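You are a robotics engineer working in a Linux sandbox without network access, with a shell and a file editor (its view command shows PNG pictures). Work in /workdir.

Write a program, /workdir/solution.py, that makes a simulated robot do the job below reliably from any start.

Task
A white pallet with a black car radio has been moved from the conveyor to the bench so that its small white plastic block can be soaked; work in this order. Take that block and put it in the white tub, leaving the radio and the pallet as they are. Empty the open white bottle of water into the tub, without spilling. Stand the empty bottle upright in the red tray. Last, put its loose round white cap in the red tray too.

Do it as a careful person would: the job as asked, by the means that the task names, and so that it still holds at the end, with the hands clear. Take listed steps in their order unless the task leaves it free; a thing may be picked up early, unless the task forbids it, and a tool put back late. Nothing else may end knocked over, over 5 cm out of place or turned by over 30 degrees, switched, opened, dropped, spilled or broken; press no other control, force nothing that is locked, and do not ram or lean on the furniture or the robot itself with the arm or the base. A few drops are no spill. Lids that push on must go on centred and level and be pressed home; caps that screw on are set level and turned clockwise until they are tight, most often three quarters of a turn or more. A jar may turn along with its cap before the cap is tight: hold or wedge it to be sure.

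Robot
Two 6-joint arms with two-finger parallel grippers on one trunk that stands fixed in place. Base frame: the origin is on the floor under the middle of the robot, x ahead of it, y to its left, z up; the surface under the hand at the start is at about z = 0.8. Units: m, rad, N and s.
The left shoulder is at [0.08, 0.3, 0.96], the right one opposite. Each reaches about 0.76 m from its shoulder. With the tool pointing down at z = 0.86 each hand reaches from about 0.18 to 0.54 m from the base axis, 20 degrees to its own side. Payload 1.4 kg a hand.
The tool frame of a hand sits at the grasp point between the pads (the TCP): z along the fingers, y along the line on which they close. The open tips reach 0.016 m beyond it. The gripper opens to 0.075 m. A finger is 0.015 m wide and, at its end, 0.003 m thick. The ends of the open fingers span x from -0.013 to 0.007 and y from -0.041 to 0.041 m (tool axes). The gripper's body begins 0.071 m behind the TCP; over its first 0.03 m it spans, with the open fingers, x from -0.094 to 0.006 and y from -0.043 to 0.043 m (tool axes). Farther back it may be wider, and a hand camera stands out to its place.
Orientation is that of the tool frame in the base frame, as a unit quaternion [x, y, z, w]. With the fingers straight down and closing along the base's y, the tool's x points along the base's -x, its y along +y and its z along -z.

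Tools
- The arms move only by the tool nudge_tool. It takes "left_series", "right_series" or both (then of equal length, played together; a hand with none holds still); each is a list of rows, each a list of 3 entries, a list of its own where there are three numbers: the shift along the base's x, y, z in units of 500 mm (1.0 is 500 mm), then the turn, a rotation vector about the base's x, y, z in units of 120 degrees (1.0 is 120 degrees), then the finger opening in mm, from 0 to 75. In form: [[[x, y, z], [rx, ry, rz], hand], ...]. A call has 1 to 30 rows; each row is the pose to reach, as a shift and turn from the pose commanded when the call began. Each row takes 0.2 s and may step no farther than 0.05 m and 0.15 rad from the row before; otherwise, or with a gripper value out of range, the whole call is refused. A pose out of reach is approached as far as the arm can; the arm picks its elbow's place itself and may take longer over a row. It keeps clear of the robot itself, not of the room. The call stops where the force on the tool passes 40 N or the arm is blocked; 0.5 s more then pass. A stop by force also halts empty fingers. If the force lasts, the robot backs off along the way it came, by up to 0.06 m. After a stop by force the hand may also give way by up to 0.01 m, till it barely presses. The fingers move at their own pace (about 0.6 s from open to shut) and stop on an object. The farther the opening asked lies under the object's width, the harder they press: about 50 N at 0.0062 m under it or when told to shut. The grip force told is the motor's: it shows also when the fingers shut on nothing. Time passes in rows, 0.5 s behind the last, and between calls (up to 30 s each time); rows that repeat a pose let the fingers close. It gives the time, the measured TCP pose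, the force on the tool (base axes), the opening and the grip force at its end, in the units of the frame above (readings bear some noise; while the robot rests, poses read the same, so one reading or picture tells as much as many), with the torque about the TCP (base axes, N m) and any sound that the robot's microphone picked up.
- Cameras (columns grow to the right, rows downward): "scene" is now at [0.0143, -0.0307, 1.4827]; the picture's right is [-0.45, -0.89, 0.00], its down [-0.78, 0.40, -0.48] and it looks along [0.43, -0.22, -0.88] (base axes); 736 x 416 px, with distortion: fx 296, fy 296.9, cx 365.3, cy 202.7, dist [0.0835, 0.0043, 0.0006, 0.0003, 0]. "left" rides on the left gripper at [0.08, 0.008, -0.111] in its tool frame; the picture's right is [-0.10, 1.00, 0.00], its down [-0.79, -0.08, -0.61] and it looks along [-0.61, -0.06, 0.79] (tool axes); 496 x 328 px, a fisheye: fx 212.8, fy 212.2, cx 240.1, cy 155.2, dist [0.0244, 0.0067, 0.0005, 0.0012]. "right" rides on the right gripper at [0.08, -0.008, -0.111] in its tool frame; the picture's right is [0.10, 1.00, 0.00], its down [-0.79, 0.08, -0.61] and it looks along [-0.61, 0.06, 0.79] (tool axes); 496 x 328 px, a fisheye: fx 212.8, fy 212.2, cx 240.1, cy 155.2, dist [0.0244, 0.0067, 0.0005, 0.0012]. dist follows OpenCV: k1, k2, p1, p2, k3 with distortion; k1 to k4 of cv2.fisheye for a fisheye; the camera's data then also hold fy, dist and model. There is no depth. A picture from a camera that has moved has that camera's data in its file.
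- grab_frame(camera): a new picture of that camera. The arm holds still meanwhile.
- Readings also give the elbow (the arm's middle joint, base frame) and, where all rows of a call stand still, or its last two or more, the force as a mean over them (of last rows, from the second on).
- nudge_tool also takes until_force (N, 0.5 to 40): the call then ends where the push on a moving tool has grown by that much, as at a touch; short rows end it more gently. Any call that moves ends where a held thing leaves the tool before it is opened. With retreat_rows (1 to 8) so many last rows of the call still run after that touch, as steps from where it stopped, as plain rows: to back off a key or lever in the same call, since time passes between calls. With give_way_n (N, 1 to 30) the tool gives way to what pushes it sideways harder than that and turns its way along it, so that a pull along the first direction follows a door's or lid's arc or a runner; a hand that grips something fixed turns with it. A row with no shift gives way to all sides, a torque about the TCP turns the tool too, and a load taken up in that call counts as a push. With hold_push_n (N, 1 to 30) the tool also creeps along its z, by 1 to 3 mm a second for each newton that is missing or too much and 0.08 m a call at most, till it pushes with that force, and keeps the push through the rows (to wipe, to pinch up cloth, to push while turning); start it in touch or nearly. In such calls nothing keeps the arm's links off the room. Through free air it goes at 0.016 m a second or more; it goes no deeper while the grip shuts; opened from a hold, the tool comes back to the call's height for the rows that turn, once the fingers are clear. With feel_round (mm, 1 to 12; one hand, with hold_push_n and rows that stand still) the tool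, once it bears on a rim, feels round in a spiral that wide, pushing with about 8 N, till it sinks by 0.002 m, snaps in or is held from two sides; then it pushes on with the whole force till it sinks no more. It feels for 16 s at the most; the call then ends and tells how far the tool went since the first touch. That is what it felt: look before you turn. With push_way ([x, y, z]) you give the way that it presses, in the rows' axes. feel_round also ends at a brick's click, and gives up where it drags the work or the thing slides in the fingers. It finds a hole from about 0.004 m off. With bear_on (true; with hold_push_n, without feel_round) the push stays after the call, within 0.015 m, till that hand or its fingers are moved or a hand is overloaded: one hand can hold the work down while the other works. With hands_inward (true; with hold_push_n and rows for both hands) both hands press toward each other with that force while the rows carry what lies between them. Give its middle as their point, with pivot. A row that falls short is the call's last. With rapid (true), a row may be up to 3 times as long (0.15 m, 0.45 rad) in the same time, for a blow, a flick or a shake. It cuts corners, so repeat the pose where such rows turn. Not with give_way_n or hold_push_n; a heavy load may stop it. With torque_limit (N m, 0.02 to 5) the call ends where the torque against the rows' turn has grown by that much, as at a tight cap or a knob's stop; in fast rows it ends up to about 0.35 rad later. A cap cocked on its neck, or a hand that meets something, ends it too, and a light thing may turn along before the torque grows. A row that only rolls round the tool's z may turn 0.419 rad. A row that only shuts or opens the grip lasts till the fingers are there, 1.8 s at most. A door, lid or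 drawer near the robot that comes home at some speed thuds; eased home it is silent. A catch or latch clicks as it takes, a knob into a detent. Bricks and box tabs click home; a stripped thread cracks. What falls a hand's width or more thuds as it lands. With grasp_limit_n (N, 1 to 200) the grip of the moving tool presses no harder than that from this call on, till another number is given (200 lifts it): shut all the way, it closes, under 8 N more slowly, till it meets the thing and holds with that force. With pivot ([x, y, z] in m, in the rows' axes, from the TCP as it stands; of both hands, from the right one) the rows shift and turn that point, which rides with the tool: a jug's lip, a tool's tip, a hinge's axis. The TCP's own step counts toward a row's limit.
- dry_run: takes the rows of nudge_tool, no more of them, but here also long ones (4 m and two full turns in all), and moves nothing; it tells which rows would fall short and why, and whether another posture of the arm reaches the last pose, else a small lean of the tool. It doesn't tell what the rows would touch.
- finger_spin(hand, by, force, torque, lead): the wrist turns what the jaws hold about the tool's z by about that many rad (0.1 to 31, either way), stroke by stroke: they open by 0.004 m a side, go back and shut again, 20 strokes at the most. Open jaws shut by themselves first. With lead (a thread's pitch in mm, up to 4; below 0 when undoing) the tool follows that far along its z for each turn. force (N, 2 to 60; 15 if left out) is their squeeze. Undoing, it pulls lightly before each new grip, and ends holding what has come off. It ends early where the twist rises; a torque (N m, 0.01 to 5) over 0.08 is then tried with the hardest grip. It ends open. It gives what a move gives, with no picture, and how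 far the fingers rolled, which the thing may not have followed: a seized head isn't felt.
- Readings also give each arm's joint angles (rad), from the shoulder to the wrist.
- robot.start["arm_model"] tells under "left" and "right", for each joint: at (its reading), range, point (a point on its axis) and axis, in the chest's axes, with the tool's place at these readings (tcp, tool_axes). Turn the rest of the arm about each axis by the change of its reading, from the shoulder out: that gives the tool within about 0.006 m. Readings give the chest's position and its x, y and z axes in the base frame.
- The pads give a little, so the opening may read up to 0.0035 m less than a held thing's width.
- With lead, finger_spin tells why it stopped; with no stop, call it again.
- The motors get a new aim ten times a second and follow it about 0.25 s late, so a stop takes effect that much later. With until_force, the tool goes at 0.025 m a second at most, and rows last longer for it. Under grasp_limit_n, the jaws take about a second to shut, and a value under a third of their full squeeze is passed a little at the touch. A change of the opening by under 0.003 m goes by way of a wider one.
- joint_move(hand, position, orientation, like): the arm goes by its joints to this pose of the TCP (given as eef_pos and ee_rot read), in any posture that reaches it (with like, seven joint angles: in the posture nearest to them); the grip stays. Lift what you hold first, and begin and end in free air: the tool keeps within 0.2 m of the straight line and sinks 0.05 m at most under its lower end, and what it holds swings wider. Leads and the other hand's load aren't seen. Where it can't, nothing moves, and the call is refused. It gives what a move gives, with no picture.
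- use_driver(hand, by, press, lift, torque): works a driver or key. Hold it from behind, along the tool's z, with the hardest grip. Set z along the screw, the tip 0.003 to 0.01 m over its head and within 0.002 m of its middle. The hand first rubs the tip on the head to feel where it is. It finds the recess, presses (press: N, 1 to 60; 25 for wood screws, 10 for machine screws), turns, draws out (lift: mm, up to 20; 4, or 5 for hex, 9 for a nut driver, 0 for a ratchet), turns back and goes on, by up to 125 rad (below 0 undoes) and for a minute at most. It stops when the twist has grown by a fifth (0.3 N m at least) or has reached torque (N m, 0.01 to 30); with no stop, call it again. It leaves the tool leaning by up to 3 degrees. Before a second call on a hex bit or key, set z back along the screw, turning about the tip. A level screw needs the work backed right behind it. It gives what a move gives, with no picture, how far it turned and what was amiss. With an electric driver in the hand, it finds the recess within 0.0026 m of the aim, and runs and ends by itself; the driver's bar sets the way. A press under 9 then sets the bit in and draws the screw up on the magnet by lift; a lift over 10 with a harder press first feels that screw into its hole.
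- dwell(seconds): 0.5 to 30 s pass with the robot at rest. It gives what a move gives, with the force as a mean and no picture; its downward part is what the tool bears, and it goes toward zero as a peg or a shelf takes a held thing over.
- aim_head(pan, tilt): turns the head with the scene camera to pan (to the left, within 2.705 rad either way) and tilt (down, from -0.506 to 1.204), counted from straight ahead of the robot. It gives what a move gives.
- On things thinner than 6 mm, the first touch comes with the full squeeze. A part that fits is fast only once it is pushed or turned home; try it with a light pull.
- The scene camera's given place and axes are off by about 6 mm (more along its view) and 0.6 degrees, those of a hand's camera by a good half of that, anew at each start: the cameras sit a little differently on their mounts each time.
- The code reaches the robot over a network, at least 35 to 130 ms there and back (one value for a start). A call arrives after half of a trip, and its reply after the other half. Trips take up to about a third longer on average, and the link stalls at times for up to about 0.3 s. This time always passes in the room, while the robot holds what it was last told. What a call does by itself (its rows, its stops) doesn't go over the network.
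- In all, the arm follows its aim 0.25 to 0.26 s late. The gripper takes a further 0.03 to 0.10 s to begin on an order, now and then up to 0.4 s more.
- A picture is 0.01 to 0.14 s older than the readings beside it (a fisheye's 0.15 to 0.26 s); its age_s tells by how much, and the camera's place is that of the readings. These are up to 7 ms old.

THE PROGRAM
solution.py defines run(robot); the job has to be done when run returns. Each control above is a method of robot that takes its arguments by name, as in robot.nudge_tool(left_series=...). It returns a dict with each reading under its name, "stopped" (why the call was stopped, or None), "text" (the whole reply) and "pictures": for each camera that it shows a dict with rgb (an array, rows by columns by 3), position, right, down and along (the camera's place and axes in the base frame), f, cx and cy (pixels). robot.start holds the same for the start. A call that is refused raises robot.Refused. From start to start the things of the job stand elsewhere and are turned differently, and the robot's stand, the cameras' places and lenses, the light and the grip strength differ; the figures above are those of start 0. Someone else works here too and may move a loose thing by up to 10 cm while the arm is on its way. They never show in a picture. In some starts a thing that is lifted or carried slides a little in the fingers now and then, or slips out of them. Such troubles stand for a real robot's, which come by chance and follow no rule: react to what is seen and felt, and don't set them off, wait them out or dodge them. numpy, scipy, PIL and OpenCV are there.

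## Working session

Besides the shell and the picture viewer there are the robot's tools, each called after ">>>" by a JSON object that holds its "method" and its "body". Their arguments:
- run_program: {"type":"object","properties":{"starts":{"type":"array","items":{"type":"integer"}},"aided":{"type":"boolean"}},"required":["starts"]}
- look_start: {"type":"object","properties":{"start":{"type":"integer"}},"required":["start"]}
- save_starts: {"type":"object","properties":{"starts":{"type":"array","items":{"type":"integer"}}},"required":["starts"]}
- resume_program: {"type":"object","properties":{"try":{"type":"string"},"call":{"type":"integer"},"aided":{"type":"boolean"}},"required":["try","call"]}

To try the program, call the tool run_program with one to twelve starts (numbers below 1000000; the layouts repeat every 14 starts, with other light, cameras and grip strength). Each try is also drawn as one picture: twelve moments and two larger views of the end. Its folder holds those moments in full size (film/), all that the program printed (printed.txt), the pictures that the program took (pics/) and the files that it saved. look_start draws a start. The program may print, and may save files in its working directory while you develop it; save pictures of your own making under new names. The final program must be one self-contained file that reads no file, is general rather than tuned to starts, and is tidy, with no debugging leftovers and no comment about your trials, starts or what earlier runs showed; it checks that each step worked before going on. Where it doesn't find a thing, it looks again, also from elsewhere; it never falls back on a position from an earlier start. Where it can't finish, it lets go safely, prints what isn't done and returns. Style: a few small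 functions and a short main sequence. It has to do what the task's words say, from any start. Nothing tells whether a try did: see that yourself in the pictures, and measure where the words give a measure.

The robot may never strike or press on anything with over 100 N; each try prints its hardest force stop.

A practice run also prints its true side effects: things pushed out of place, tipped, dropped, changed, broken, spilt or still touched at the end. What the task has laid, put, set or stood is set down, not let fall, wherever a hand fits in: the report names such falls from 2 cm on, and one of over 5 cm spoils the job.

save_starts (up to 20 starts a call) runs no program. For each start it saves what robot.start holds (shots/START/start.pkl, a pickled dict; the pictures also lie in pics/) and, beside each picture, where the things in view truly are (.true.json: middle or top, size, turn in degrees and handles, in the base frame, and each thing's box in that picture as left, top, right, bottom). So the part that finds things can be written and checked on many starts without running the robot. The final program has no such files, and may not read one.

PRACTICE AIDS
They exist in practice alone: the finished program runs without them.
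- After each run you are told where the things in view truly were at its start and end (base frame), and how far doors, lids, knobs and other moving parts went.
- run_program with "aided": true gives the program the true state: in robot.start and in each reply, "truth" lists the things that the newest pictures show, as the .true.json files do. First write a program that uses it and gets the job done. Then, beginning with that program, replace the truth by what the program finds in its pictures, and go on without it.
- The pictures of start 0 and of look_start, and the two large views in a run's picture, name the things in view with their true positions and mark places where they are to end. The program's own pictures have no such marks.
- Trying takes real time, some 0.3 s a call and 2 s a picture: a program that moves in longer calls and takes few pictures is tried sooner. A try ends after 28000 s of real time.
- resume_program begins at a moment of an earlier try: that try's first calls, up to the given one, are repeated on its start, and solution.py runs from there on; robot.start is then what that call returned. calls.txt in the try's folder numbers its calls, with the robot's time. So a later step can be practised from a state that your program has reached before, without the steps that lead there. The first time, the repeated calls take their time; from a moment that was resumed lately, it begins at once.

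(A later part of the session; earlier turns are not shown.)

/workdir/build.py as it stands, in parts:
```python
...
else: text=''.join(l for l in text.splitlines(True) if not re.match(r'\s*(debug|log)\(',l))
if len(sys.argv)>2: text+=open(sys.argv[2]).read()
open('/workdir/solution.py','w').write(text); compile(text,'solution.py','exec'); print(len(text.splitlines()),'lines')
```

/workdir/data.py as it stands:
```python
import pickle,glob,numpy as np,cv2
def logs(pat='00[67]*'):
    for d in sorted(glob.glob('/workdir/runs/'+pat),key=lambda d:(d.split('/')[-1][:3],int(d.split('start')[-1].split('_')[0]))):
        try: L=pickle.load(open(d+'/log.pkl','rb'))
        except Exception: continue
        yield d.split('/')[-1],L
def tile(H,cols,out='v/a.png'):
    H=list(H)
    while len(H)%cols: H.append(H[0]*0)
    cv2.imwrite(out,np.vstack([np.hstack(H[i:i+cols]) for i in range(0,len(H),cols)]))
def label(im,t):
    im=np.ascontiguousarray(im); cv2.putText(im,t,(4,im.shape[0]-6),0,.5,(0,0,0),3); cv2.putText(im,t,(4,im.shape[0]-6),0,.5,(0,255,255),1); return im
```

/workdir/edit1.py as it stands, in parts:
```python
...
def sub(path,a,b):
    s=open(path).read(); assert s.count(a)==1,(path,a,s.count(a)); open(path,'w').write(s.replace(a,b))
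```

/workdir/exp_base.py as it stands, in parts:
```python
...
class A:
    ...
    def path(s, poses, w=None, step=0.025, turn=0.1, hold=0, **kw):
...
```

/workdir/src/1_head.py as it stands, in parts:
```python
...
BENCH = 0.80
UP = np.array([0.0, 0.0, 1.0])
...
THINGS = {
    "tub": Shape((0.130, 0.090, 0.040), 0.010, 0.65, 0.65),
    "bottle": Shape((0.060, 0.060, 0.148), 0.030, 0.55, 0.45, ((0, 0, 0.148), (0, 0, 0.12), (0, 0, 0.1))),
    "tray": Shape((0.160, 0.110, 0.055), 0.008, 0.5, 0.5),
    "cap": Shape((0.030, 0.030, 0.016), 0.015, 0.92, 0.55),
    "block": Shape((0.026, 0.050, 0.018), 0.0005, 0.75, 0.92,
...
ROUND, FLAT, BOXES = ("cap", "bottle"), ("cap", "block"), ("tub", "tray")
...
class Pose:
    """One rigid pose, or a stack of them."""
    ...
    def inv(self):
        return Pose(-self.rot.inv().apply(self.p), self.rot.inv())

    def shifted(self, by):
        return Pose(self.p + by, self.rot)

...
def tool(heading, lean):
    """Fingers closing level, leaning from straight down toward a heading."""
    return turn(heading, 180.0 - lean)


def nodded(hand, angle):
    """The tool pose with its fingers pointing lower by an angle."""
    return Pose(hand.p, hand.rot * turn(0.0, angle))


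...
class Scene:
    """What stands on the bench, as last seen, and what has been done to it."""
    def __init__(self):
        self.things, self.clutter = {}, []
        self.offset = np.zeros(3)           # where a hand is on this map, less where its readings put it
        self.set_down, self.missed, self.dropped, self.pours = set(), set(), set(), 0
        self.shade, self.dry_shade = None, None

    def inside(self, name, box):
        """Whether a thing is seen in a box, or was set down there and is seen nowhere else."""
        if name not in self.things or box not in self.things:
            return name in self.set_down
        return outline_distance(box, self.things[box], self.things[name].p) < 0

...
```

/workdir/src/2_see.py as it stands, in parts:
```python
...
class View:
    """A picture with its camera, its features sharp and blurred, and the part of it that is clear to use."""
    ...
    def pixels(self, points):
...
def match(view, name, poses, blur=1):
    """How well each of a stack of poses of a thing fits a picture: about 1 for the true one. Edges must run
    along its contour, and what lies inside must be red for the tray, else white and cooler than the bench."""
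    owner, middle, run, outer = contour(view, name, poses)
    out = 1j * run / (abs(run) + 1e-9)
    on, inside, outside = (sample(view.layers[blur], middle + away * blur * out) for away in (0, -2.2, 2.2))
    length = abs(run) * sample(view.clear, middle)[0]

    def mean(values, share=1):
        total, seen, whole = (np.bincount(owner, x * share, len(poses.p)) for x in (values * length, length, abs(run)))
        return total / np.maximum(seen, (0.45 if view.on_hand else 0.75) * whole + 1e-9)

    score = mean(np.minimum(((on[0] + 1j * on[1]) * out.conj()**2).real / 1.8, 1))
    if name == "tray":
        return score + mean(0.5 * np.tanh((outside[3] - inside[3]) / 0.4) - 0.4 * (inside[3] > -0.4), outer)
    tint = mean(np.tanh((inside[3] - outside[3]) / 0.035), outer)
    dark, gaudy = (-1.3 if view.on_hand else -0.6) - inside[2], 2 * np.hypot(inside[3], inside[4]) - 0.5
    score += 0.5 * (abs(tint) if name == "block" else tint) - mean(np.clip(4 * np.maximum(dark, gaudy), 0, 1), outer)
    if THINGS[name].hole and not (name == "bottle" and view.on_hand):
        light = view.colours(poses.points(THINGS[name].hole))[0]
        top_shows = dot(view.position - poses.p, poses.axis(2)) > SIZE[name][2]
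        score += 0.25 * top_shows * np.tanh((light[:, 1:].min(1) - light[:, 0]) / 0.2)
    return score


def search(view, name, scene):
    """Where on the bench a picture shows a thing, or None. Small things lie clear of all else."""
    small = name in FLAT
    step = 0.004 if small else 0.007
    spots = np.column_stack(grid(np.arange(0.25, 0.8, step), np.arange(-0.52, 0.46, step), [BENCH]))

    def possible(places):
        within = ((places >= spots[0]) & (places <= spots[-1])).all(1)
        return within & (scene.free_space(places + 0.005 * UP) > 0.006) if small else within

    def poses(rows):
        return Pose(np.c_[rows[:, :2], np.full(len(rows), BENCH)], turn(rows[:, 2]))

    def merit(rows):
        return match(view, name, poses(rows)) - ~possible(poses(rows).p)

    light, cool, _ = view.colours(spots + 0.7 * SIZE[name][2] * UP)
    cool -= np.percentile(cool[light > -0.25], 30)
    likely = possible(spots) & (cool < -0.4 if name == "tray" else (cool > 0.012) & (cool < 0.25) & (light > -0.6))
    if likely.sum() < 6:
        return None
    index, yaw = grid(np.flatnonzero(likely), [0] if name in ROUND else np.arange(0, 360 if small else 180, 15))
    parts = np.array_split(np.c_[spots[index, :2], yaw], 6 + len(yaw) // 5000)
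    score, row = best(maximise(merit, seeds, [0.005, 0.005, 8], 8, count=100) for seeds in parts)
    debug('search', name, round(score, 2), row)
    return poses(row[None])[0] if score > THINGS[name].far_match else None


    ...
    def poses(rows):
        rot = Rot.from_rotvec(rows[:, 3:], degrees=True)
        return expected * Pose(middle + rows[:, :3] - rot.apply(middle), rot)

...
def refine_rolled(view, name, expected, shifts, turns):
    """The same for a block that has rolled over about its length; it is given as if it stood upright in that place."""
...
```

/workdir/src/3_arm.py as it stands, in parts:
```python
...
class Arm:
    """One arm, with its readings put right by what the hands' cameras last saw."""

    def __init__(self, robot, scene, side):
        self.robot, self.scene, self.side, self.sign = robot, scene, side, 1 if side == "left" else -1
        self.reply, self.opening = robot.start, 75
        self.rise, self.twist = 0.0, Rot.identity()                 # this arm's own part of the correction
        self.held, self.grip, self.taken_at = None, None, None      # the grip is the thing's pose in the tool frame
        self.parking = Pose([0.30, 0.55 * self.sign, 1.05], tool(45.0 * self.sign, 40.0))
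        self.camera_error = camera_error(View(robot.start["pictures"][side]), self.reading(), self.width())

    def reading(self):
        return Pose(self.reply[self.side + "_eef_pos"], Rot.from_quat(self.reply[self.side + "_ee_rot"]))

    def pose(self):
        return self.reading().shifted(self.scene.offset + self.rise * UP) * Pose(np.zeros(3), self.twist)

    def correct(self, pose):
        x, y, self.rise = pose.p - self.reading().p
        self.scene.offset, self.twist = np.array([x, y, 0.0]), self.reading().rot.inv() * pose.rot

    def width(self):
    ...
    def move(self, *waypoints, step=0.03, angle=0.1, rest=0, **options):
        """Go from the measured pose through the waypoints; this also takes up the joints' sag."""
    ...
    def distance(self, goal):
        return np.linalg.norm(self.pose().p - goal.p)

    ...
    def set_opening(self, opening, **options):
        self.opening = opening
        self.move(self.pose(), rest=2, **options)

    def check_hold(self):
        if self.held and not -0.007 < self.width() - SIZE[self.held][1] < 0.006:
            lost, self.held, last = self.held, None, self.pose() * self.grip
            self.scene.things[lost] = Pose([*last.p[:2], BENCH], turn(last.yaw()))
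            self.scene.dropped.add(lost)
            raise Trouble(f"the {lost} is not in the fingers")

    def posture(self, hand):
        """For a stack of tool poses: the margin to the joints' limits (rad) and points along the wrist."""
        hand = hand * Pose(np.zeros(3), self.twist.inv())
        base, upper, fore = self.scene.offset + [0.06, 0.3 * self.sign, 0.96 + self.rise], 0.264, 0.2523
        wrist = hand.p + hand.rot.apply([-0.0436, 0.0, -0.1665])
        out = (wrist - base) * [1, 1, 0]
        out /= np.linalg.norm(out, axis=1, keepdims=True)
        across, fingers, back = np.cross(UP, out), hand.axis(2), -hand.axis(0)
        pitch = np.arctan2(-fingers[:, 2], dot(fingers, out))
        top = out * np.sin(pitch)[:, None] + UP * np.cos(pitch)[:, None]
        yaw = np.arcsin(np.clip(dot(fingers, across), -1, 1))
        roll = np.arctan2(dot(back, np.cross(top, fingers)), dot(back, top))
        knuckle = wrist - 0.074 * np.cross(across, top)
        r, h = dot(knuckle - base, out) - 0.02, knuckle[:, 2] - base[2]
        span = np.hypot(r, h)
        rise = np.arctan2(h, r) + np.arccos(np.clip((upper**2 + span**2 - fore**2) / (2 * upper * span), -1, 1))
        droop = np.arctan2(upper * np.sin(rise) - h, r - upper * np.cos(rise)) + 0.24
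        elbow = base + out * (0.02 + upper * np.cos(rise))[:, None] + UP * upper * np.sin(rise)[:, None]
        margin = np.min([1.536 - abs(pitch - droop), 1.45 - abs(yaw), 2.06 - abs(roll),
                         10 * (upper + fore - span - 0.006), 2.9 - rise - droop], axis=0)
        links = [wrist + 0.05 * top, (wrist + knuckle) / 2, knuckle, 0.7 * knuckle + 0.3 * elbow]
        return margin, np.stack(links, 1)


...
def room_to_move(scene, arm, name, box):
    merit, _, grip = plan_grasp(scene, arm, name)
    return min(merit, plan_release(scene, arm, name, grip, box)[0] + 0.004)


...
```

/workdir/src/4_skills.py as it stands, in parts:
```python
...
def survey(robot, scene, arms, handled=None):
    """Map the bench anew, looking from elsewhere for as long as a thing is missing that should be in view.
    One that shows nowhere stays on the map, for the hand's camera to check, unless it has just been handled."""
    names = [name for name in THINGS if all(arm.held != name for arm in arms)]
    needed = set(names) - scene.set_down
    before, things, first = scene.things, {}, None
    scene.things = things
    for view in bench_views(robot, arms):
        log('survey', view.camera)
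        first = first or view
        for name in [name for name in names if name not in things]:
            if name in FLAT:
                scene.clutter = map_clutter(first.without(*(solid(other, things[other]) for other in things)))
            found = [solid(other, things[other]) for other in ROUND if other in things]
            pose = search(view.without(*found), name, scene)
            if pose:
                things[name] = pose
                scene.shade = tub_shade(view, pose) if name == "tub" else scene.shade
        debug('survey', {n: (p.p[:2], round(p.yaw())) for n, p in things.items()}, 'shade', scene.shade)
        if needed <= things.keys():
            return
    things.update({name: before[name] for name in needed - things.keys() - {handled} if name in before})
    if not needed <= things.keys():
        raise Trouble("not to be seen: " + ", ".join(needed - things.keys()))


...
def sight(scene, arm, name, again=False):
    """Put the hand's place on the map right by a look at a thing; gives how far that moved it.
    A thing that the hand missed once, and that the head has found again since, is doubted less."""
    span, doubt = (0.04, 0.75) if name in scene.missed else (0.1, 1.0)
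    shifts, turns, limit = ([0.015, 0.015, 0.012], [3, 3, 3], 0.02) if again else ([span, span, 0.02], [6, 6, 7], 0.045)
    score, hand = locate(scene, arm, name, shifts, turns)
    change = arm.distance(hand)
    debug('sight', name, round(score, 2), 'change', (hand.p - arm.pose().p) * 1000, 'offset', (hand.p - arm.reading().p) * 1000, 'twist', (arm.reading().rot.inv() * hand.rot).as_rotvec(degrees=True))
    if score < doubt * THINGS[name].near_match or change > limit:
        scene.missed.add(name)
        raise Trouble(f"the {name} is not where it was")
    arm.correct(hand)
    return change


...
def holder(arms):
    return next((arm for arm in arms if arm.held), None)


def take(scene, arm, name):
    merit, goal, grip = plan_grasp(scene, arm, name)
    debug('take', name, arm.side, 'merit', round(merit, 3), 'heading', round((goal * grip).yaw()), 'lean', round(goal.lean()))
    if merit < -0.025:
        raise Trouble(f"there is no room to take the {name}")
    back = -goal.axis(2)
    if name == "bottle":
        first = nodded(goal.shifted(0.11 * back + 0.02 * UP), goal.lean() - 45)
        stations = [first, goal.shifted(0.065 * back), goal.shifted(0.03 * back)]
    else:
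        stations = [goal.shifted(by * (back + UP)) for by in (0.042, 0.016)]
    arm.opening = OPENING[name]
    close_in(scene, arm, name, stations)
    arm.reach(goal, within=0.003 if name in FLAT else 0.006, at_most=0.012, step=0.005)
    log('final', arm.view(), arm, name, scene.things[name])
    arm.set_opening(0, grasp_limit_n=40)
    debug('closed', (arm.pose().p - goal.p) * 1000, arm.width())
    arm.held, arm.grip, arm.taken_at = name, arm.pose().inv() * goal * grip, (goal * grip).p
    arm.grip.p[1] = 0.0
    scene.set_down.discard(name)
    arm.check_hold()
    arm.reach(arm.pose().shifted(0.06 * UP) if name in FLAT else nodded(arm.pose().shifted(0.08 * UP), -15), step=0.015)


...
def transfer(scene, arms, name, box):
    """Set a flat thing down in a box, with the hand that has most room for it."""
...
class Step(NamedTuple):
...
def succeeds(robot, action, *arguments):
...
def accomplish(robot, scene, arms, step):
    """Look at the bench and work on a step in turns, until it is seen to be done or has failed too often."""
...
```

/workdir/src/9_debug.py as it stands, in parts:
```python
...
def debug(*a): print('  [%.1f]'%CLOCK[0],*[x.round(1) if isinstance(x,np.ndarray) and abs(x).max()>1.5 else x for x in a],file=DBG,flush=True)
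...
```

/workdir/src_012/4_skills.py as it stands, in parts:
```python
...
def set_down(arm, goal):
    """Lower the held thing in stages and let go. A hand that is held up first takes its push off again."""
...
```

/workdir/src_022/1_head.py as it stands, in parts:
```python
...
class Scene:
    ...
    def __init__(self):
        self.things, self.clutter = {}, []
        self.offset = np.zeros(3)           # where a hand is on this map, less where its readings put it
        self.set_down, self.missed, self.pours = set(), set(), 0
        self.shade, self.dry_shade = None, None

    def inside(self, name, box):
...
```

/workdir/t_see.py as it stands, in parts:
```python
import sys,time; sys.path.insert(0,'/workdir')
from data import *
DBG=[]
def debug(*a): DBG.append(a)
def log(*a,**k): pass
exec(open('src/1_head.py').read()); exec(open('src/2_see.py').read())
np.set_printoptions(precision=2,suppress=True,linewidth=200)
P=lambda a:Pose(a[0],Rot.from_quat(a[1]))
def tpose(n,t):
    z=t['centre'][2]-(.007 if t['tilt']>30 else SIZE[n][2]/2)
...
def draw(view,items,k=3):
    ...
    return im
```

>>> {"method": "run_program", "body": {"starts": [200,205], "aided": true}}

```text
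start 200: the program crashed; ended at 99 s after 50 calls; force stops 0; side effects: edge block is still touched; picture: runs/028_start200/film.png
truly, at the start (base frame, m): small white edge block middle [0.472, 0.142, 0.809], turned -90.0 degrees; sponge tub middle [0.463, -0.096, 0.82], turned -94.0 degrees; rinse water bottle middle [0.631, -0.109, 0.874], turned -95.0 degrees; reject tray top [0.443, -0.259, 0.804], turned 99.0 degrees; lid middle [0.4, 0.01, 0.808], turned -90.0 degrees; reject tray middle [0.443, -0.259, 0.827], turned 99.0 degrees; radio volume knob middle [0.52, 0.248, 0.855], turned to 0.0 degrees (shut 0.0, open 270.0); radio mute key middle [0.532, 0.256, 0.888], slid to -0.0 (shut 0.0, open 0.001); radio aux key middle [0.534, 0.256, 0.904], slid to -0.0 (shut 0.0, open 0.001); radio test key middle [0.53, 0.237, 0.888], slid to -0.0 (shut 0.0, open 0.001); radio fm key middle [0.536, 0.256, 0.92], slid to -0.0 (shut 0.0, open 0.001); radio disc key middle [0.532, 0.237, 0.904], slid to -0.0 (shut 0.0, open 0.001); radio am key middle [0.534, 0.237, 0.92], slid to -0.0 (shut 0.0, open 0.001); radio lower left soft key middle [0.527, 0.211, 0.881], slid to -0.0 (shut 0.0, open 0.001); radio power key middle [0.538, 0.246, 0.936], slid to -0.0 (shut 0.0, open 0.001); radio upper left soft key middle [0.53, 0.211, 0.902], slid to -0.0 (shut 0.0, open 0.001)
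truly, at the end (base frame, m): small white edge block middle [0.323, 0.547, 1.036], turned -46.0 degrees; sponge tub middle [0.463, -0.096, 0.82], turned -94.0 degrees; rinse water bottle middle [0.631, -0.109, 0.874], turned -95.0 degrees; reject tray top [0.443, -0.259, 0.804], turned 99.0 degrees; lid middle [0.4, 0.01, 0.808], turned -90.0 degrees; reject tray middle [0.443, -0.259, 0.827], turned 99.0 degrees; blue print button middle [0.434, 0.68, 0.877], slid to -0.0 (shut 0.0, open 0.002); printer lid middle [0.51, 0.71, 0.882], turned to -0.0 degrees (shut 0.0, open 110.0); label printer middle [0.476, 0.71, 0.839], turned -90.0 degrees; radio fm key middle [0.536, 0.256, 0.92], slid to -0.0 (shut 0.0, open 0.001); radio power key middle [0.538, 0.246, 0.936], slid to -0.0 (shut 0.0, open 0.001); radio aux key middle [0.534, 0.256, 0.904], slid to -0.0 (shut 0.0, open 0.001); radio mute key middle [0.532, 0.256, 0.888], slid to -0.0 (shut 0.0, open 0.001); marker pen middle [0.405, 0.835, 0.809], turned -20.0 degrees; sponge middle [0.63, 0.515, 0.816]; radio am key middle [0.534, 0.237, 0.92], slid to -0.0 (shut 0.0, open 0.001)
truly, parts that move: radio volume knob turns from 0 (shut) to 270 (open) degrees: 0 at the start, 0 to 0 on the way, 0 at the end; radio mute key slides from 0 (shut) to 1 (open) mm: -0 at the start, -0 to -0 on the way, -0 at the end; radio aux key slides from 0 (shut) to 1 (open) mm: -0 at the start, -0 to -0 on the way, -0 at the end; radio test key slides from 0 (shut) to 1 (open) mm: -0 at the start, -0 to -0 on the way, -0 at the end; radio fm key slides from 0 (shut) to 1 (open) mm: -0 at the start, -0 to -0 on the way, -0 at the end; radio disc key slides from 0 (shut) to 1 (open) mm: -0 at the start, -0 to -0 on the way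, -0 at the end; radio am key slides from 0 (shut) to 1 (open) mm: -0 at the start, -0 to -0 on the way, -0 at the end; radio lower left soft key slides from 0 (shut) to 1 (open) mm: -0 at the start, -0 to -0 on the way, -0 at the end
the block is not in the fingers
block 25 0.03 ok [0.443, 0.142, 0.807] 45 -86.0
the left hand does not get to its place
block -45 0.035 ok [0.323, 0.547, 1.036] 44 -46.0
Traceback (most recent call last):
  File "solution.py", line 1061, in run
    try: _run(Spy(robot))
         ~~~~^^^^^^^^^^^^
  File "solution.py", line 1079, in _run
    HOME.setdefault(name,scene.things[name].p[:2]-[.04*(name=='block'),0])
                         ~~~~~~~~~~~~^^^^^^
KeyError: 'block'

start 205: the program ran to its end; ended at 742 s after 331 calls; force stops 0; side effects: none; picture: runs/028_start205/film.png
truly, at the start (base frame, m): small white edge block middle [0.522, 0.142, 0.809], turned -90.0 degrees; sponge tub middle [0.525, -0.126, 0.82], turned -106.0 degrees; rinse water bottle middle [0.718, -0.09, 0.874], turned -176.0 degrees; reject tray top [0.459, -0.317, 0.804], turned 143.0 degrees; lid middle [0.45, 0.01, 0.808], turned -90.0 degrees; reject tray middle [0.459, -0.317, 0.827], turned 143.0 degrees; radio volume knob middle [0.57, 0.248, 0.855], turned to 0.0 degrees (shut 0.0, open 270.0); radio mute key middle [0.582, 0.256, 0.888], slid to -0.0 (shut 0.0, open 0.001); radio aux key middle [0.584, 0.256, 0.904], slid to -0.0 (shut 0.0, open 0.001); radio test key middle [0.58, 0.237, 0.888], slid to -0.0 (shut 0.0, open 0.001); radio disc key middle [0.582, 0.237, 0.904], slid to -0.0 (shut 0.0, open 0.001); radio fm key middle [0.586, 0.256, 0.92], slid to -0.0 (shut 0.0, open 0.001); radio lower left soft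 key middle [0.577, 0.211, 0.881], slid to -0.0 (shut 0.0, open 0.001); radio am key middle [0.584, 0.237, 0.92], slid to -0.0 (shut 0.0, open 0.001); radio upper left soft key middle [0.58, 0.211, 0.902], slid to -0.0 (shut 0.0, open 0.001); radio power key middle [0.588, 0.246, 0.936], slid to -0.0 (shut 0.0, open 0.001)
truly, at the end (base frame, m): small white edge block middle [0.538, -0.148, 0.813], turned -112.0 degrees; sponge tub middle [0.526, -0.146, 0.82], turned -105.0 degrees; rinse water bottle middle [0.718, -0.09, 0.874], turned -176.0 degrees; reject tray top [0.459, -0.317, 0.804], turned 143.0 degrees; lid middle [0.461, -0.318, 0.812], turned 175.0 degrees; reject tray middle [0.459, -0.317, 0.827], turned 143.0 degrees; blue print button middle [0.484, 0.68, 0.877], slid to -0.0 (shut 0.0, open 0.002); label printer middle [0.526, 0.71, 0.839], turned -90.0 degrees; printer lid middle [0.56, 0.71, 0.882], turned to -0.0 degrees (shut 0.0, open 110.0); marker pen middle [0.455, 0.835, 0.809], turned -20.0 degrees; radio fm key middle [0.587, 0.256, 0.92], slid to -0.0 (shut 0.0, open 0.001); radio power key middle [0.588, 0.246, 0.936], slid to -0.0 (shut 0.0, open 0.001); radio aux key middle [0.584, 0.256, 0.904], slid to -0.0 (shut 0.0, open 0.001); radio mute key middle [0.582, 0.256, 0.888], slid to -0.0 (shut 0.0, open 0.001); radio am key middle [0.585, 0.237, 0.92], slid to -0.0 (shut 0.0, open 0.001); radio disc key middle [0.582, 0.237, 0.904], slid to -0.0 (shut 0.0, open 0.001)
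truly, parts that move: radio volume knob turns from 0 (shut) to 270 (open) degrees: 0 at the start, 0 to 0 on the way, 0 at the end; radio mute key slides from 0 (shut) to 1 (open) mm: -0 at the start, -0 to -0 on the way, -0 at the end; radio aux key slides from 0 (shut) to 1 (open) mm: -0 at the start, -0 to -0 on the way, -0 at the end; radio test key slides from 0 (shut) to 1 (open) mm: -0 at the start, -0 to -0 on the way, -0 at the end; radio disc key slides from 0 (shut) to 1 (open) mm: -0 at the start, -0 to -0 on the way, -0 at the end; radio fm key slides from 0 (shut) to 1 (open) mm: -0 at the start, -0 to -0 on the way, -0 at the end; radio lower left soft key slides from 0 (shut) to 1 (open) mm: -0 at the start, -0 to -0 on the way, -0 at the end; radio am key slides from 0 (shut) to 1 (open) mm: -0 at the start, -0 to -0 on the way, -0 at the end
the block is not in the fingers
block 25 0.03 ok [0.408, 0.179, 0.813] 90 -89.0
the block is not where it was
the block is not in the fingers
the block is not where it was
the block is not where it was
the block is not in the fingers
block -45 0.035 ok [0.488, 0.165, 0.809] 180 -73.0
the block is not in the fingers
block -25 0.06 ok [0.528, 0.156, 0.809] 0 -96.0
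the block is not in the fingers
block 0 0.05 ok [0.496, 0.143, 0.809] 0 -98.0
block final True
the cap is not in the fingers
cap -50 0.04 ok [0.467, 0.001, 0.808] 0 -91.0
the cap is not in the fingers
cap -55 0.07 ok [0.475, -0.004, 0.808] 0 -92.0
the cap is not in the fingers
cap -45 0.09 ok [0.53, -0.031, 0.808] 180 -139.0
cap final True
```

```bash
cd /workdir && grep -v "reach\|travel\|stage\|search tub\|search tray\|search bottle\|survey\|camera" runs/028_start205/debug.txt | sed 's/offset.*//' | awk '/ rest /{printf "%s:%s ",$3,$4; next}{print}' | cut -c1-170 | awk '!/search cap/ || NR>150' | head -120
```

```text
  [8.2] search block 1.2 [  0.5   0.2 360.5]
  [8.2] take block left merit -0.0 heading 0 lean 45
  [24.4] TRUTH block [0.522, 0.142, 0.809] -> [0.478, 0.175, 0.809] 0
  [24.4] TRUTH block [0.478, 0.175, 0.809] -> [0.475, 0.178, 0.809] 0
  [24.4] sight block 1.33 change [ 40.9 -16.1   3.5] 
  [27.3] sight block 1.37 change [ 15.1 -11.    1. ] 
  [29.8] sight block 1.41 change [-0.486 -1.306 -0.343] 
  [32.6] sight block 1.49 change [ 0.185 -0.839 -0.179] 
  [39.4] closed [ 1.7 -0.6 -0.6] 0.0494
  [44.9] TROUBLE the block is not in the fingers
  [55.1] search block 0.7 [  0.4   0.2 187.4]
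  [64.5] search block 0.65 [ 0.3 -0.5 31.6]
  [72.3] search block 0.74 [  0.4   0.2 189.7]
  [85.4] search block 0.76 [  0.4  -0.1 190.2]
  [85.4] DROPPED block True [0.408, 0.179, 0.813] 90 -89.0
  [85.4] take block right merit 0.026 heading 10 lean 36
  [97.6] upright 0.82 [ 2.2  5.9 -1. ]
45:0.84 45:0.93 -90:0.72 -90:0.6 180:0.73 180:0.72   [97.6] sight block 0.93 change [-24.9  71.    6.6] 
  [97.6] TROUBLE the block is not where it was
  [114.9] search block 0.68 [ 0.6 -0.2 70. ]
  [124.6] search block 0.67 [  0.8  -0.2 301. ]
  [131.9] search block 0.76 [  0.4   0.2 183. ]
  [131.9] take block left merit 0.025 heading 3 lean 36
  [144.1] upright 0.63 [-13.9  10.1   6.8]
45:0.91 45:0.95 -90:0.52 -90:0.61 180:0.83 180:0.83   [144.1] sight block 0.95 change [-12.7   0.8   8.7] 
  [153.2] upright 0.56 [ 11.7  -7.  -15. ]
45:0.96 45:0.97 -90:0.46 -90:0.5 180:0.63 180:0.63   [153.2] sight block 0.97 change [ 4.3 -1.1 -1.4] 
  [162.5] upright 0.61 [-10.1  -5.2  -2. ]
45:0.6 45:0.88 -90:0.72 -90:0.54 180:0.74 180:0.74   [162.5] sight block 0.88 change [-3.   2.9  5.4] 
  [176.8] closed [-0.111 -0.617 -0.252] 0.0
  [176.8] TROUBLE the block is not in the fingers
  [185.7] search block 0.68 [  0.4   0.2 187.7]
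  [196.6] search block 0.66 [  0.4   0.2 186. ]
  [204.5] search block 0.66 [  0.8  -0.2 132.8]
  [218.1] search block 0.95 [  0.5   0.  253.3]
  [218.1] take block right merit -0.002 heading 73 lean 39
  [233.4] upright 0.5 [ 24.4 -16.5  -5.1]
45:0.56 45:0.72 -90:0.6 -90:0.49 180:0.59 180:0.59   [233.4] sight block 0.72 change [-24.3   5.5  13.1] 
  [242.3] upright 0.42 [ 0.  -2.1 -6. ]
45:0.26 45:0.37 -90:0.43 -90:0.45 180:0.42 180:0.42   [242.3] sight block 0.45 change [ 0.5 -4.1 14.3] 
  [242.3] TROUBLE the block is not where it was
  [261.0] search block 0.72 [ 0.6 -0.2 70.2]
  [270.4] search block 0.66 [  0.3  -0.5 210.9]
  [278.1] search block 0.72 [  0.4   0.2 183.4]
  [291.4] search block 0.92 [  0.6  -0.2 180.9]
  [291.4] take block right merit -0.011 heading 1 lean 36
  [305.0] upright 0.45 [ 31.9 -15.4  12.9]
45:0.48 45:0.6 -90:0.48 -90:0.54 180:0.55 180:0.55   [305.0] sight block 0.6 change [ 34.2 -23.    3.5] 
  [305.0] TROUBLE the block is not where it was
  [324.7] search block 0.69 [ 0.6 -0.2 70.2]
  [334.3] search block 0.66 [ 0.3 -0.5 31.1]
  [341.8] search block 0.75 [  0.4   0.2 188.6]
  [341.8] take block right merit 0.023 heading 9 lean 39
  [356.2] upright 0.66 [20.  -7.9 18.2]
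45:0.82 45:0.92 -90:0.88 -90:1.01 180:0.87 180:0.87   [356.2] sight block 1.01 change [-21.7   8.6  -6.7] 
  [365.6] upright 0.62 [-16.7  -2.9   6.8]
45:0.81 45:0.9 -90:0.87 -90:1.01 180:0.81 180:0.81   [365.6] sight block 1.01 change [-2.7  2.6 -1.8] 
  [374.7] upright 0.74 [ 6.3 -0.4 10.9]
45:0.61 45:0.93 -90:0.84 -90:1.05 180:0.9 180:0.9   [374.7] sight block 1.05 change [-3.3  0.8 -1.6] 
  [387.1] closed [-0.769  0.855 -1.275] 0.0494
  [395.2] TROUBLE the block is not in the fingers
  [407.8] search block 1.01 [ 0.5  0.2 17.6]
  [407.8] DROPPED block True [0.488, 0.165, 0.809] 180 -73.0
  [407.8] take block left merit 0.019 heading 18 lean 45
  [422.6] sight block 1.2 change [ -1.6   8.1 -15. ] 
  [425.5] sight block 1.22 change [-0.5 -4.7 -1.5] 
  [428.3] sight block 1.38 change [6.7 6.2 3.1] 
  [430.8] sight block 1.41 change [ 1.4  3.1 -1.2] 
  [436.4] closed [-0.116 -1.302  0.802] 0.0494
  [442.9] TROUBLE the block is not in the fingers
  [452.8] search block 1.17 [ 0.5  0.2 -5.3]
  [452.8] DROPPED block True [0.528, 0.156, 0.809] 0 -96.0
  [452.8] take block left merit -0.006 heading -5 lean 48
  [468.7] sight block 1.16 change [3.5 2.5 1.6] 
  [471.6] sight block 1.26 change [1.3 3.3 0.2] 
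  [478.2] TRUTH block [0.528, 0.156, 0.809] -> [0.529, 0.164, 0.81] 2
  [478.2] closed [-1.5  7.8  3.9] 0.049
  [484.6] TROUBLE the block is not in the fingers
  [493.5] search block 1.29 [ 0.5  0.2 -7.3]
  [493.5] DROPPED block True [0.496, 0.143, 0.809] 0 -98.0
  [493.5] take block left merit 0.021 heading -7 lean 45
  [508.0] sight block 1.4 change [ 3.3 -1.7 -0.3] 
  [510.8] sight block 1.35 change [-2.3 -0.6  0.5] 
  [517.2] closed [ 1.6 -0.7 -0.4] 0.0494
  [518.6] release merit 0.0 heading -23 lean 52
  [526.2] held 1.0 [0.455 0.293 1.074] [ 0.326 -0.029 -0.03 ]
  [526.2] sight tub 1.24 change [-2.9  2.7 -4.6] 
  [533.3] foot [ 0.543 -0.125  0.819] [ 1.8 -0.1 -0. ]
  [546.3] search block 1.08 [  0.6  -0.1 336.6]
  [546.3] take cap right merit 0.028 heading -10 lean 36
  [562.8] sight cap 1.13 change [9.1 1.6 4.7] 
  [565.1] sight cap 1.14 change [ 0.095 -1.398 -0.634] 
  [567.8] sight cap 1.14 change [-4.9  3.1 -0.6] 
  [574.2] closed [ 2.1 -0.1 -0.7] 0.0285
  [581.9] TROUBLE the cap is not in the fingers
  [592.7] search block 1.09 [  0.6  -0.1 336.7]
  [592.7] DROPPED cap True [0.467, 0.001, 0.808] 0 -91.0
  [592.7] take cap right merit 0.028 heading -10 lean 36
  [608.2] sight cap 1.15 change [ 4.8 -2.1 -0.6] 
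  [610.8] sight cap 1.12 change [-3.2  2.3 -0.4] 
  [617.4] closed [ 1.038 -0.172 -1.371] 0.0285
  [626.0] TROUBLE the cap is not in the fingers
  [636.1] search block 1.09 [  0.6  -0.1 336.3]
  [636.1] DROPPED cap True [0.475, -0.004, 0.808] 0 -92.0
  [636.1] take cap right merit 0.026 heading -25 lean 36
  [652.3] sight cap 1.16 change [ 0.711 -1.405  0.804] 
  [654.9] sight cap 1.12 change [-1.2  2.2 -1.2] 
  [661.4] closed [ 0.8 -0.6 -2. ] 0.0285
  [669.8] nudge_tool ['heard: thud']
  [669.8] TROUBLE the cap is not in the fingers
  [679.7] search block 1.07 [  0.6  -0.1 336.7]
  [690.0] DROPPED cap True [0.53, -0.031, 0.808] 180 -139.0
  [690.0] take cap right merit -0.005 heading 15 lean 36
  [698.9] sight cap 0.98 change [-8.2 -4.9  4.4] 
  [701.1] sight cap 0.95 change [-2.9  2.2 -0.1] 
  [703.7] sight cap 0.9 change [ 2.2  8.  -5.7] 
  [705.9] TRUTH block [0.537, -0.133, 0.813] -> [0.538, -0.143, 0.813] 0
  [705.9] TRUTH tub [0.525, -0.128, 0.82] -> [0.526, -0.139, 0.82] 0
  [705.9] sight cap 1.0 change [ 2.1 -1.8 -1.4] 
  [708.9] TRUTH block [0.538, -0.143, 0.813] -> [0.538, -0.148, 0.813] 0
```

```bash
cd /workdir && cat > t_d.py <<'EOF'
exec(open('t_see.py').read())
n,L=next(logs('028_start205')); T=[]
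for l in L:
    c=round(l['clock'])
    if (l['tag']=='sight' and c in (144,153,162,356,375,423,428,699)) or (l['tag']=='survey' and c in (55,408,680)) or (l['tag']=='final' and 160<c<180):
        v=View(l['pic']); name='cap' if c>600 else 'block'
        p=np.array(l['truth'][name]['centre']) if l['tag']=='survey' else P(l['seen'] or l['expected']).p+.009*UP
        q=v.pixels(p[None])[0]; k=8 if l['tag']=='survey' else 3
        im=cv2.copyMakeBorder(draw(v,[],k),200,200,200,200,0); x,y=int(q.real*k)+200,int(q.imag*k)+200
        T.append(label(im[y-105:y+105,x-165:x+165],'%s %d'%(l['tag'],c)))
tile(T,4)
EOF
OMP_NUM_THREADS=1 python3 t_d.py
```

```text
(no output)
```

View /workdir/v/a.png

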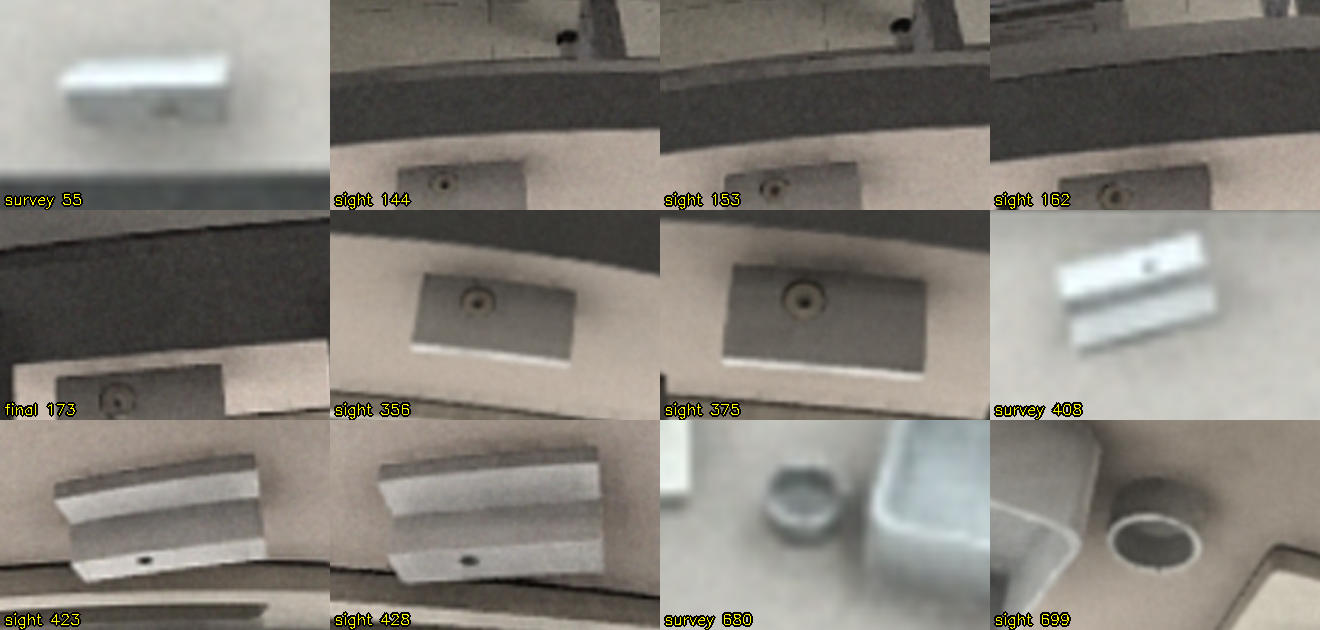

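```bash
cd /workdir && cat > t_d2.py <<'EOF'
exec(open('t_see.py').read())
S=open('src/2_see.py').read()
n,L=next(logs('028_start205'))
for dk in (-1.3,-2.1):
    exec(S.replace('(-1.3 if view','(%s if view'%dk))
    for l in L:
        c=round(l['clock'])
        if l['tag']=='sight' and c in (98,144,153,162,233,305,356,375):
            v=View(l['pic']); v.clear=np.float32(l['clear']); e=P(l['expected']); DBG.clear()
            s,seen=refine_rolled(v,'block',e,[.04,.04,.02],[6,6,7])
            print(dk,c,'%.2f'%s,'map err',((e.p-l['truth']['block']['centre'])[:2]*1000).round(),((seen.p-e.p)*1000).round(),[float(d[2]) for d in DBG],DBG[3][3].round())
EOF
OMP_NUM_THREADS=1 python3 t_d2.py
```

```text
-1.3 98 0.86 map err [ -34. -271.] [ 27. -26.  -9.] [0.84, 0.86, 0.71, 0.49, 0.72, 0.72] [ 3. -7. -5.]
-1.3 144 0.95 map err [ -5. -13.] [16. -1. -7.] [0.91, 0.95, 0.52, 0.61, 0.83, 0.83] [ -2. -22.   3.]
-1.3 153 0.99 map err [ -5. -13.] [  2. -12.  -6.] [0.99, 0.96, 0.7, 0.81, 0.74, 0.74] [ 44. -13.   7.]
-1.3 162 1.18 map err [ -5. -13.] [-6. -8. 25.] [0.82, 0.93, 0.97, 1.18, 1.03, 1.03] [-6. -8. 25.]
-1.3 233 0.72 map err [  72. -177.] [31.  0. -9.] [0.56, 0.72, 0.6, 0.49, 0.59, 0.59] [  0. -15.  -7.]
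-1.3 305 0.60 map err [ 226. -403.] [-28.  35.  -0.] [0.48, 0.6, 0.48, 0.54, 0.55, 0.55] [-17.  29. -24.]
-1.3 356 1.01 map err [ -4. -14.] [16. -8.  3.] [0.82, 0.92, 0.88, 1.01, 0.87, 0.87] [16. -8.  3.]
-1.3 375 1.07 map err [ -4. -14.] [ 5. -1. -1.] [0.93, 0.94, 0.86, 1.07, 0.91, 0.91] [ 5. -1. -1.]
-2.1 98 0.86 map err [ -34. -271.] [ 27. -26.  -9.] [0.84, 0.86, 0.71, 0.49, 0.72, 0.72] [ 3. -7. -5.]
-2.1 144 0.95 map err [ -5. -13.] [16. -1. -7.] [0.91, 0.95, 0.48, 0.61, 0.83, 0.83] [ -2. -22.   3.]
-2.1 153 0.99 map err [ -5. -13.] [  2. -12.  -6.] [0.99, 0.96, 0.7, 0.81, 0.74, 0.74] [ 44. -13.   7.]
-2.1 162 1.18 map err [ -5. -13.] [-6. -8. 25.] [0.82, 0.93, 0.97, 1.18, 1.03, 1.03] [-6. -8. 25.]
-2.1 233 0.72 map err [  72. -177.] [31.  0. -9.] [0.56, 0.72, 0.6, 0.49, 0.59, 0.59] [  0. -15.  -7.]
-2.1 305 0.60 map err [ 226. -403.] [-28.  35.  -0.] [0.48, 0.6, 0.48, 0.54, 0.55, 0.55] [-17.  29. -24.]
-2.1 356 1.01 map err [ -4. -14.] [16. -8.  3.] [0.82, 0.92, 0.88, 1.01, 0.87, 0.87] [16. -8.  3.]
-2.1 375 1.07 map err [ -4. -14.] [ 5. -1. -1.] [0.93, 0.94, 0.86, 1.07, 0.91, 0.91] [ 5. -1. -1.]
```

```bash
cd /workdir && cat > t_off.py <<'EOF'
exec(open('t_see.py').read())
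R={}; MV=[]
for n,L in [x for p in ('01[12349]*','020*','028*') for x in logs(p)]:
    prev=None; last={}
    for l in L:
        first=prev!=(l['tag'],l.get('name')); prev=(l['tag'],l.get('name'))
        if l['tag']=='survey': last={k:np.array(t['centre']) for k,t in l['truth'].items()}
        if l['tag']=='sight' and l.get('score') is not None and l['name'] in l['truth'] and l['name'] in last:
            moved=np.linalg.norm((l['truth'][l['name']]['centre']-last[l['name']])[:2])
            if moved>.008:
                if first: MV.append((n,l['name'],round(1000*moved)))
                continue
            if l['score']<THINGS[l['name']].near_match or n.startswith('028'): continue
            h=P(l['expected'])*P(l['seen']).inv()*P(l['hand']); o=(h.p-l['reading'][0])*1000; c=(h.p-l['hand'][0])*1000
            R.setdefault((l['name'],first),[]).append((np.hypot(*o[:2]),abs(o[2]),np.linalg.norm(c),n))
for k,v in sorted(R.items()):
    A=np.array([r[:3] for r in v]); print(k,len(v),'offset xy',np.percentile(A[:,0],[50,80,90,95,100]).round(),'z',np.percentile(A[:,1],[50,95,100]).round(),'change',np.percentile(A[:,2],[50,80,90,95,100]).round(),v[A[:,0].argmax()][3])
print(MV)
EOF
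OMP_NUM_THREADS=1 python3 t_off.py
```

```text
('block', False) 63 offset xy [ 9. 17. 19. 23. 29.] z [ 2. 13. 16.] change [2. 3. 3. 4. 5.] 020_start75
('block', True) 45 offset xy [ 8. 14. 17. 25. 27.] z [ 2. 12. 13.] change [ 8. 14. 17. 19. 30.] 020_start75
('bottle', False) 113 offset xy [13. 17. 22. 23. 35.] z [ 8. 16. 20.] change [3. 5. 6. 7. 8.] 012_start30
('bottle', True) 39 offset xy [12. 17. 22. 24. 32.] z [ 7. 17. 19.] change [14. 20. 25. 27. 29.] 012_start30
('cap', False) 66 offset xy [11. 17. 19. 20. 32.] z [ 3.  8. 10.] change [2. 3. 4. 5. 9.] 011_start20
('cap', True) 38 offset xy [11. 17. 18. 19. 20.] z [ 3.  8. 10.] change [11. 18. 23. 24. 32.] 011_start20
('tray', False) 78 offset xy [12. 17. 19. 21. 26.] z [ 6. 14. 27.] change [ 3.  9. 12. 17. 24.] 012_start30
('tray', True) 81 offset xy [13. 17. 21. 21. 26.] z [ 5. 13. 15.] change [10. 16. 24. 25. 32.] 012_start30
('tub', False) 71 offset xy [15. 20. 22. 24. 36.] z [ 4. 12. 15.] change [ 4.  8. 12. 17. 28.] 020_start75
('tub', True) 81 offset xy [13. 20. 22. 24. 34.] z [ 3. 10. 14.] change [ 9. 14. 16. 18. 20.] 020_start75
[('014_start53', 'tub', 23), ('019_start67', 'block', 98), ('028_start205', 'block', 59)]
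```

```bash
cd /workdir && grep "search cap" runs/028_start205/debug.txt | tail -3; cat > /tmp/e.py <<'EOF'
import sys; sys.path.insert(0,'/workdir')
from edit1 import sub
p='/workdir/src/1_head.py'
sub(p,'''        self.offset = np.zeros(3)           # where a hand is on this map, less where its readings put it
        self.set_down, self.missed, self.dropped, self.pours = set(), set(), set(), 0
''','''        self.set_down, self.missed, self.pours = set(), set(), 0
        self.dropped = {}                   # where each thing was when it left the fingers
''')
p='/workdir/src/2_see.py'
sub(p,'''    """Where on the bench a picture shows a thing, or None. Small things lie clear of all else."""''',
'''    """Where on the bench a picture shows a thing, or None. Small things lie clear of all else.
    Near where one was dropped a poorer fit will do, as it may have tipped over."""''')
sub(p,'''        return match(view, name, poses(rows)) - ~possible(poses(rows).p)
''','''        near_drop = np.linalg.norm(rows[:, :2] - scene.dropped.get(name, np.inf), axis=1) < 0.1
        return match(view, name, poses(rows)) - ~possible(poses(rows).p) + 0.15 * (small & near_drop)
''')
p='/workdir/src/3_arm.py'
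sub(p,'''        self.rise, self.twist = 0.0, Rot.identity()                 # this arm's own part of the correction
''','''        self.offset, self.twist = np.zeros(3), Rot.identity()       # from the hand's reading to its pose on the map
''')
sub(p,'''shifted(self.scene.offset + self.rise * UP)''','''shifted(self.offset)''')
sub(p,'''        x, y, self.rise = pose.p - self.reading().p
        self.scene.offset, self.twist = np.array([x, y, 0.0]), self.reading().rot.inv() * pose.rot
''','''        self.offset, self.twist = pose.p - self.reading().p, self.reading().rot.inv() * pose.rot
''')
sub(p,'''            self.scene.dropped.add(lost)
''','''            self.scene.dropped[lost] = last.p[:2]
''')
sub(p,'''self.scene.offset + [0.06, 0.3 * self.sign, 0.96 + self.rise]''','''self.offset + [0.06, 0.3 * self.sign, 0.96]''')
sub(p,'''by what the hands' cameras last saw''','''by what its hand's camera last saw''')
p='/workdir/src/4_skills.py'
sub(p,'''    scene.things = things
    for view in''','''    scene.things = things
    for arm in arms:
        arm.offset[:2] = 0.0
    for view in''')
sub(p,'''    A thing that the hand missed once, and that the head has found again since, is doubted less."""
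    span, doubt = (0.04, 0.75) if name in scene.missed else (0.1, 1.0)
''','''    A fit far from what the joints read means that the thing has moved. One that the hand missed once, and that
    the head has found again since, is doubted less."""
    span, doubt, farthest = (0.04, 0.75, 0.045) if name in scene.missed else (0.1, 1.0, 0.03)
''')
sub(p,'''    change = arm.distance(hand)
''','''    change, offset = arm.distance(hand), np.hypot(*(hand.p - arm.reading().p)[:2])
''')
sub(p,'''near_match or change > limit:''','''near_match or change > limit or offset > farthest:''')
sub(p,'''    scene.set_down.discard(name)
''','''    scene.set_down.discard(name)
    scene.dropped.pop(name, None)
''')
EOF
python3 /tmp/e.py; grep -n "rise\|offset" src/[1-4]*.py | cut -c1-170
cat > x_drop.py <<'EOF'

DROPS={'block':[(25,.03),(12,.02),(-40,.03),(18,.035)],'cap':[(-45,.09)]}
def _run(robot):
    scene=Scene(); arms=[Arm(robot,scene,side) for side in ("left","right")]
    for arm in arms: succeeds(robot,arm.move,Pose(arm.pose().p+0.1*UP,tool(0.0,15.0)),arm.parking)
    survey(robot,scene,arms)
    HOME={n:scene.things[n].p[:2]-[.02,0] for n in FLAT}
    for name,box in (('block','tub'),('cap','tray')):
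        for nod,height in DROPS[name]:
            count=[0]
            def act():
                arm=holder(arms) or max(arms,key=lambda arm:room_to_move(scene,arm,name,box))
                if not arm.held: take(scene,arm,name)
                count[0]+=1
                hand=nodded(arm.pose(),nod); hand.p=np.array([*HOME[name],BENCH+height+.02])
                arm.move(hand.shifted(.03*UP)); arm.move(hand); arm.set_opening(75)
            ok=accomplish(robot,scene,arms,Step('',name,act,lambda:count[0]>0))
            t=RAW[name]; print(name,nod,height,'ok' if ok else 'FAILED',t['centre'],t['tilt'],t['yaw'],flush=True); debug('DROPPED',name,ok,t['centre'],t['tilt'],t['yaw'])
            if not ok: return
        print(name,'final',accomplish(robot,scene,arms,Step('',name,lambda:transfer(scene,arms,name,box),lambda:scene.inside(name,box))))
EOF
python3 build.py dev x_drop.py
```

```text
  [679.7] search cap 0.88 [ 0.5 -0.   1.9]
  [690.0] search cap 0.93 [  0.5  -0.  -11.6]
  [742.3] search cap 1.22 [ 0.478 -0.311 -1.198]
src/2_see.py:63:    corners, normals, offsets = mesh(name)
src/2_see.py:65:    facing = np.int8(np.tensordot(eyes, normals, (1, 2)) > offsets)
src/3_arm.py:9:        self.offset, self.twist = np.zeros(3), Rot.identity()       # from the hand's reading to its pose on the map
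src/3_arm.py:18:        return self.reading().shifted(self.offset) * Pose(np.zeros(3), self.twist)
src/3_arm.py:21:        self.offset, self.twist = pose.p - self.reading().p, self.reading().rot.inv() * pose.rot
src/3_arm.py:77:        base, upper, fore = self.offset + [0.06, 0.3 * self.sign, 0.96], 0.264, 0.2523
src/3_arm.py:89:        rise = np.arctan2(h, r) + np.arccos(np.clip((upper**2 + span**2 - fore**2) / (2 * upper * span), -1, 1))
src/3_arm.py:90:        droop = np.arctan2(upper * np.sin(rise) - h, r - upper * np.cos(rise)) + 0.24
src/3_arm.py:91:        elbow = base + out * (0.02 + upper * np.cos(rise))[:, None] + UP * upper * np.sin(rise)[:, None]
src/3_arm.py:93:                         10 * (upper + fore - span - 0.006), 2.9 - rise - droop], axis=0)
src/3_arm.py:264:        rise, drop = (end.shifted([min(farthest - end.p[0], 0), 0, max(level - end.p[2], 0)]) for end in (here, goal))
src/3_arm.py:265:        across = interpolate([rise, drop], 0.02, 0.05)
src/3_arm.py:266:        waypoints = [here, rise, across[len(across.p) // 2].shifted([-inward, 0, 0]), drop, goal]
src/4_skills.py:24:        arm.offset[:2] = 0.0
src/4_skills.py:78:    change, offset = arm.distance(hand), np.hypot(*(hand.p - arm.reading().p)[:2])
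src/4_skills.py:79:    debug('sight', name, round(score, 2), 'change', (hand.p - arm.pose().p) * 1000, 'offset', (hand.p - arm.reading().p) * 1000, 'twist', (arm.reading(
src/4_skills.py:80:    if score < doubt * THINGS[name].near_match or change > limit or offset > farthest:
1087 lines
```

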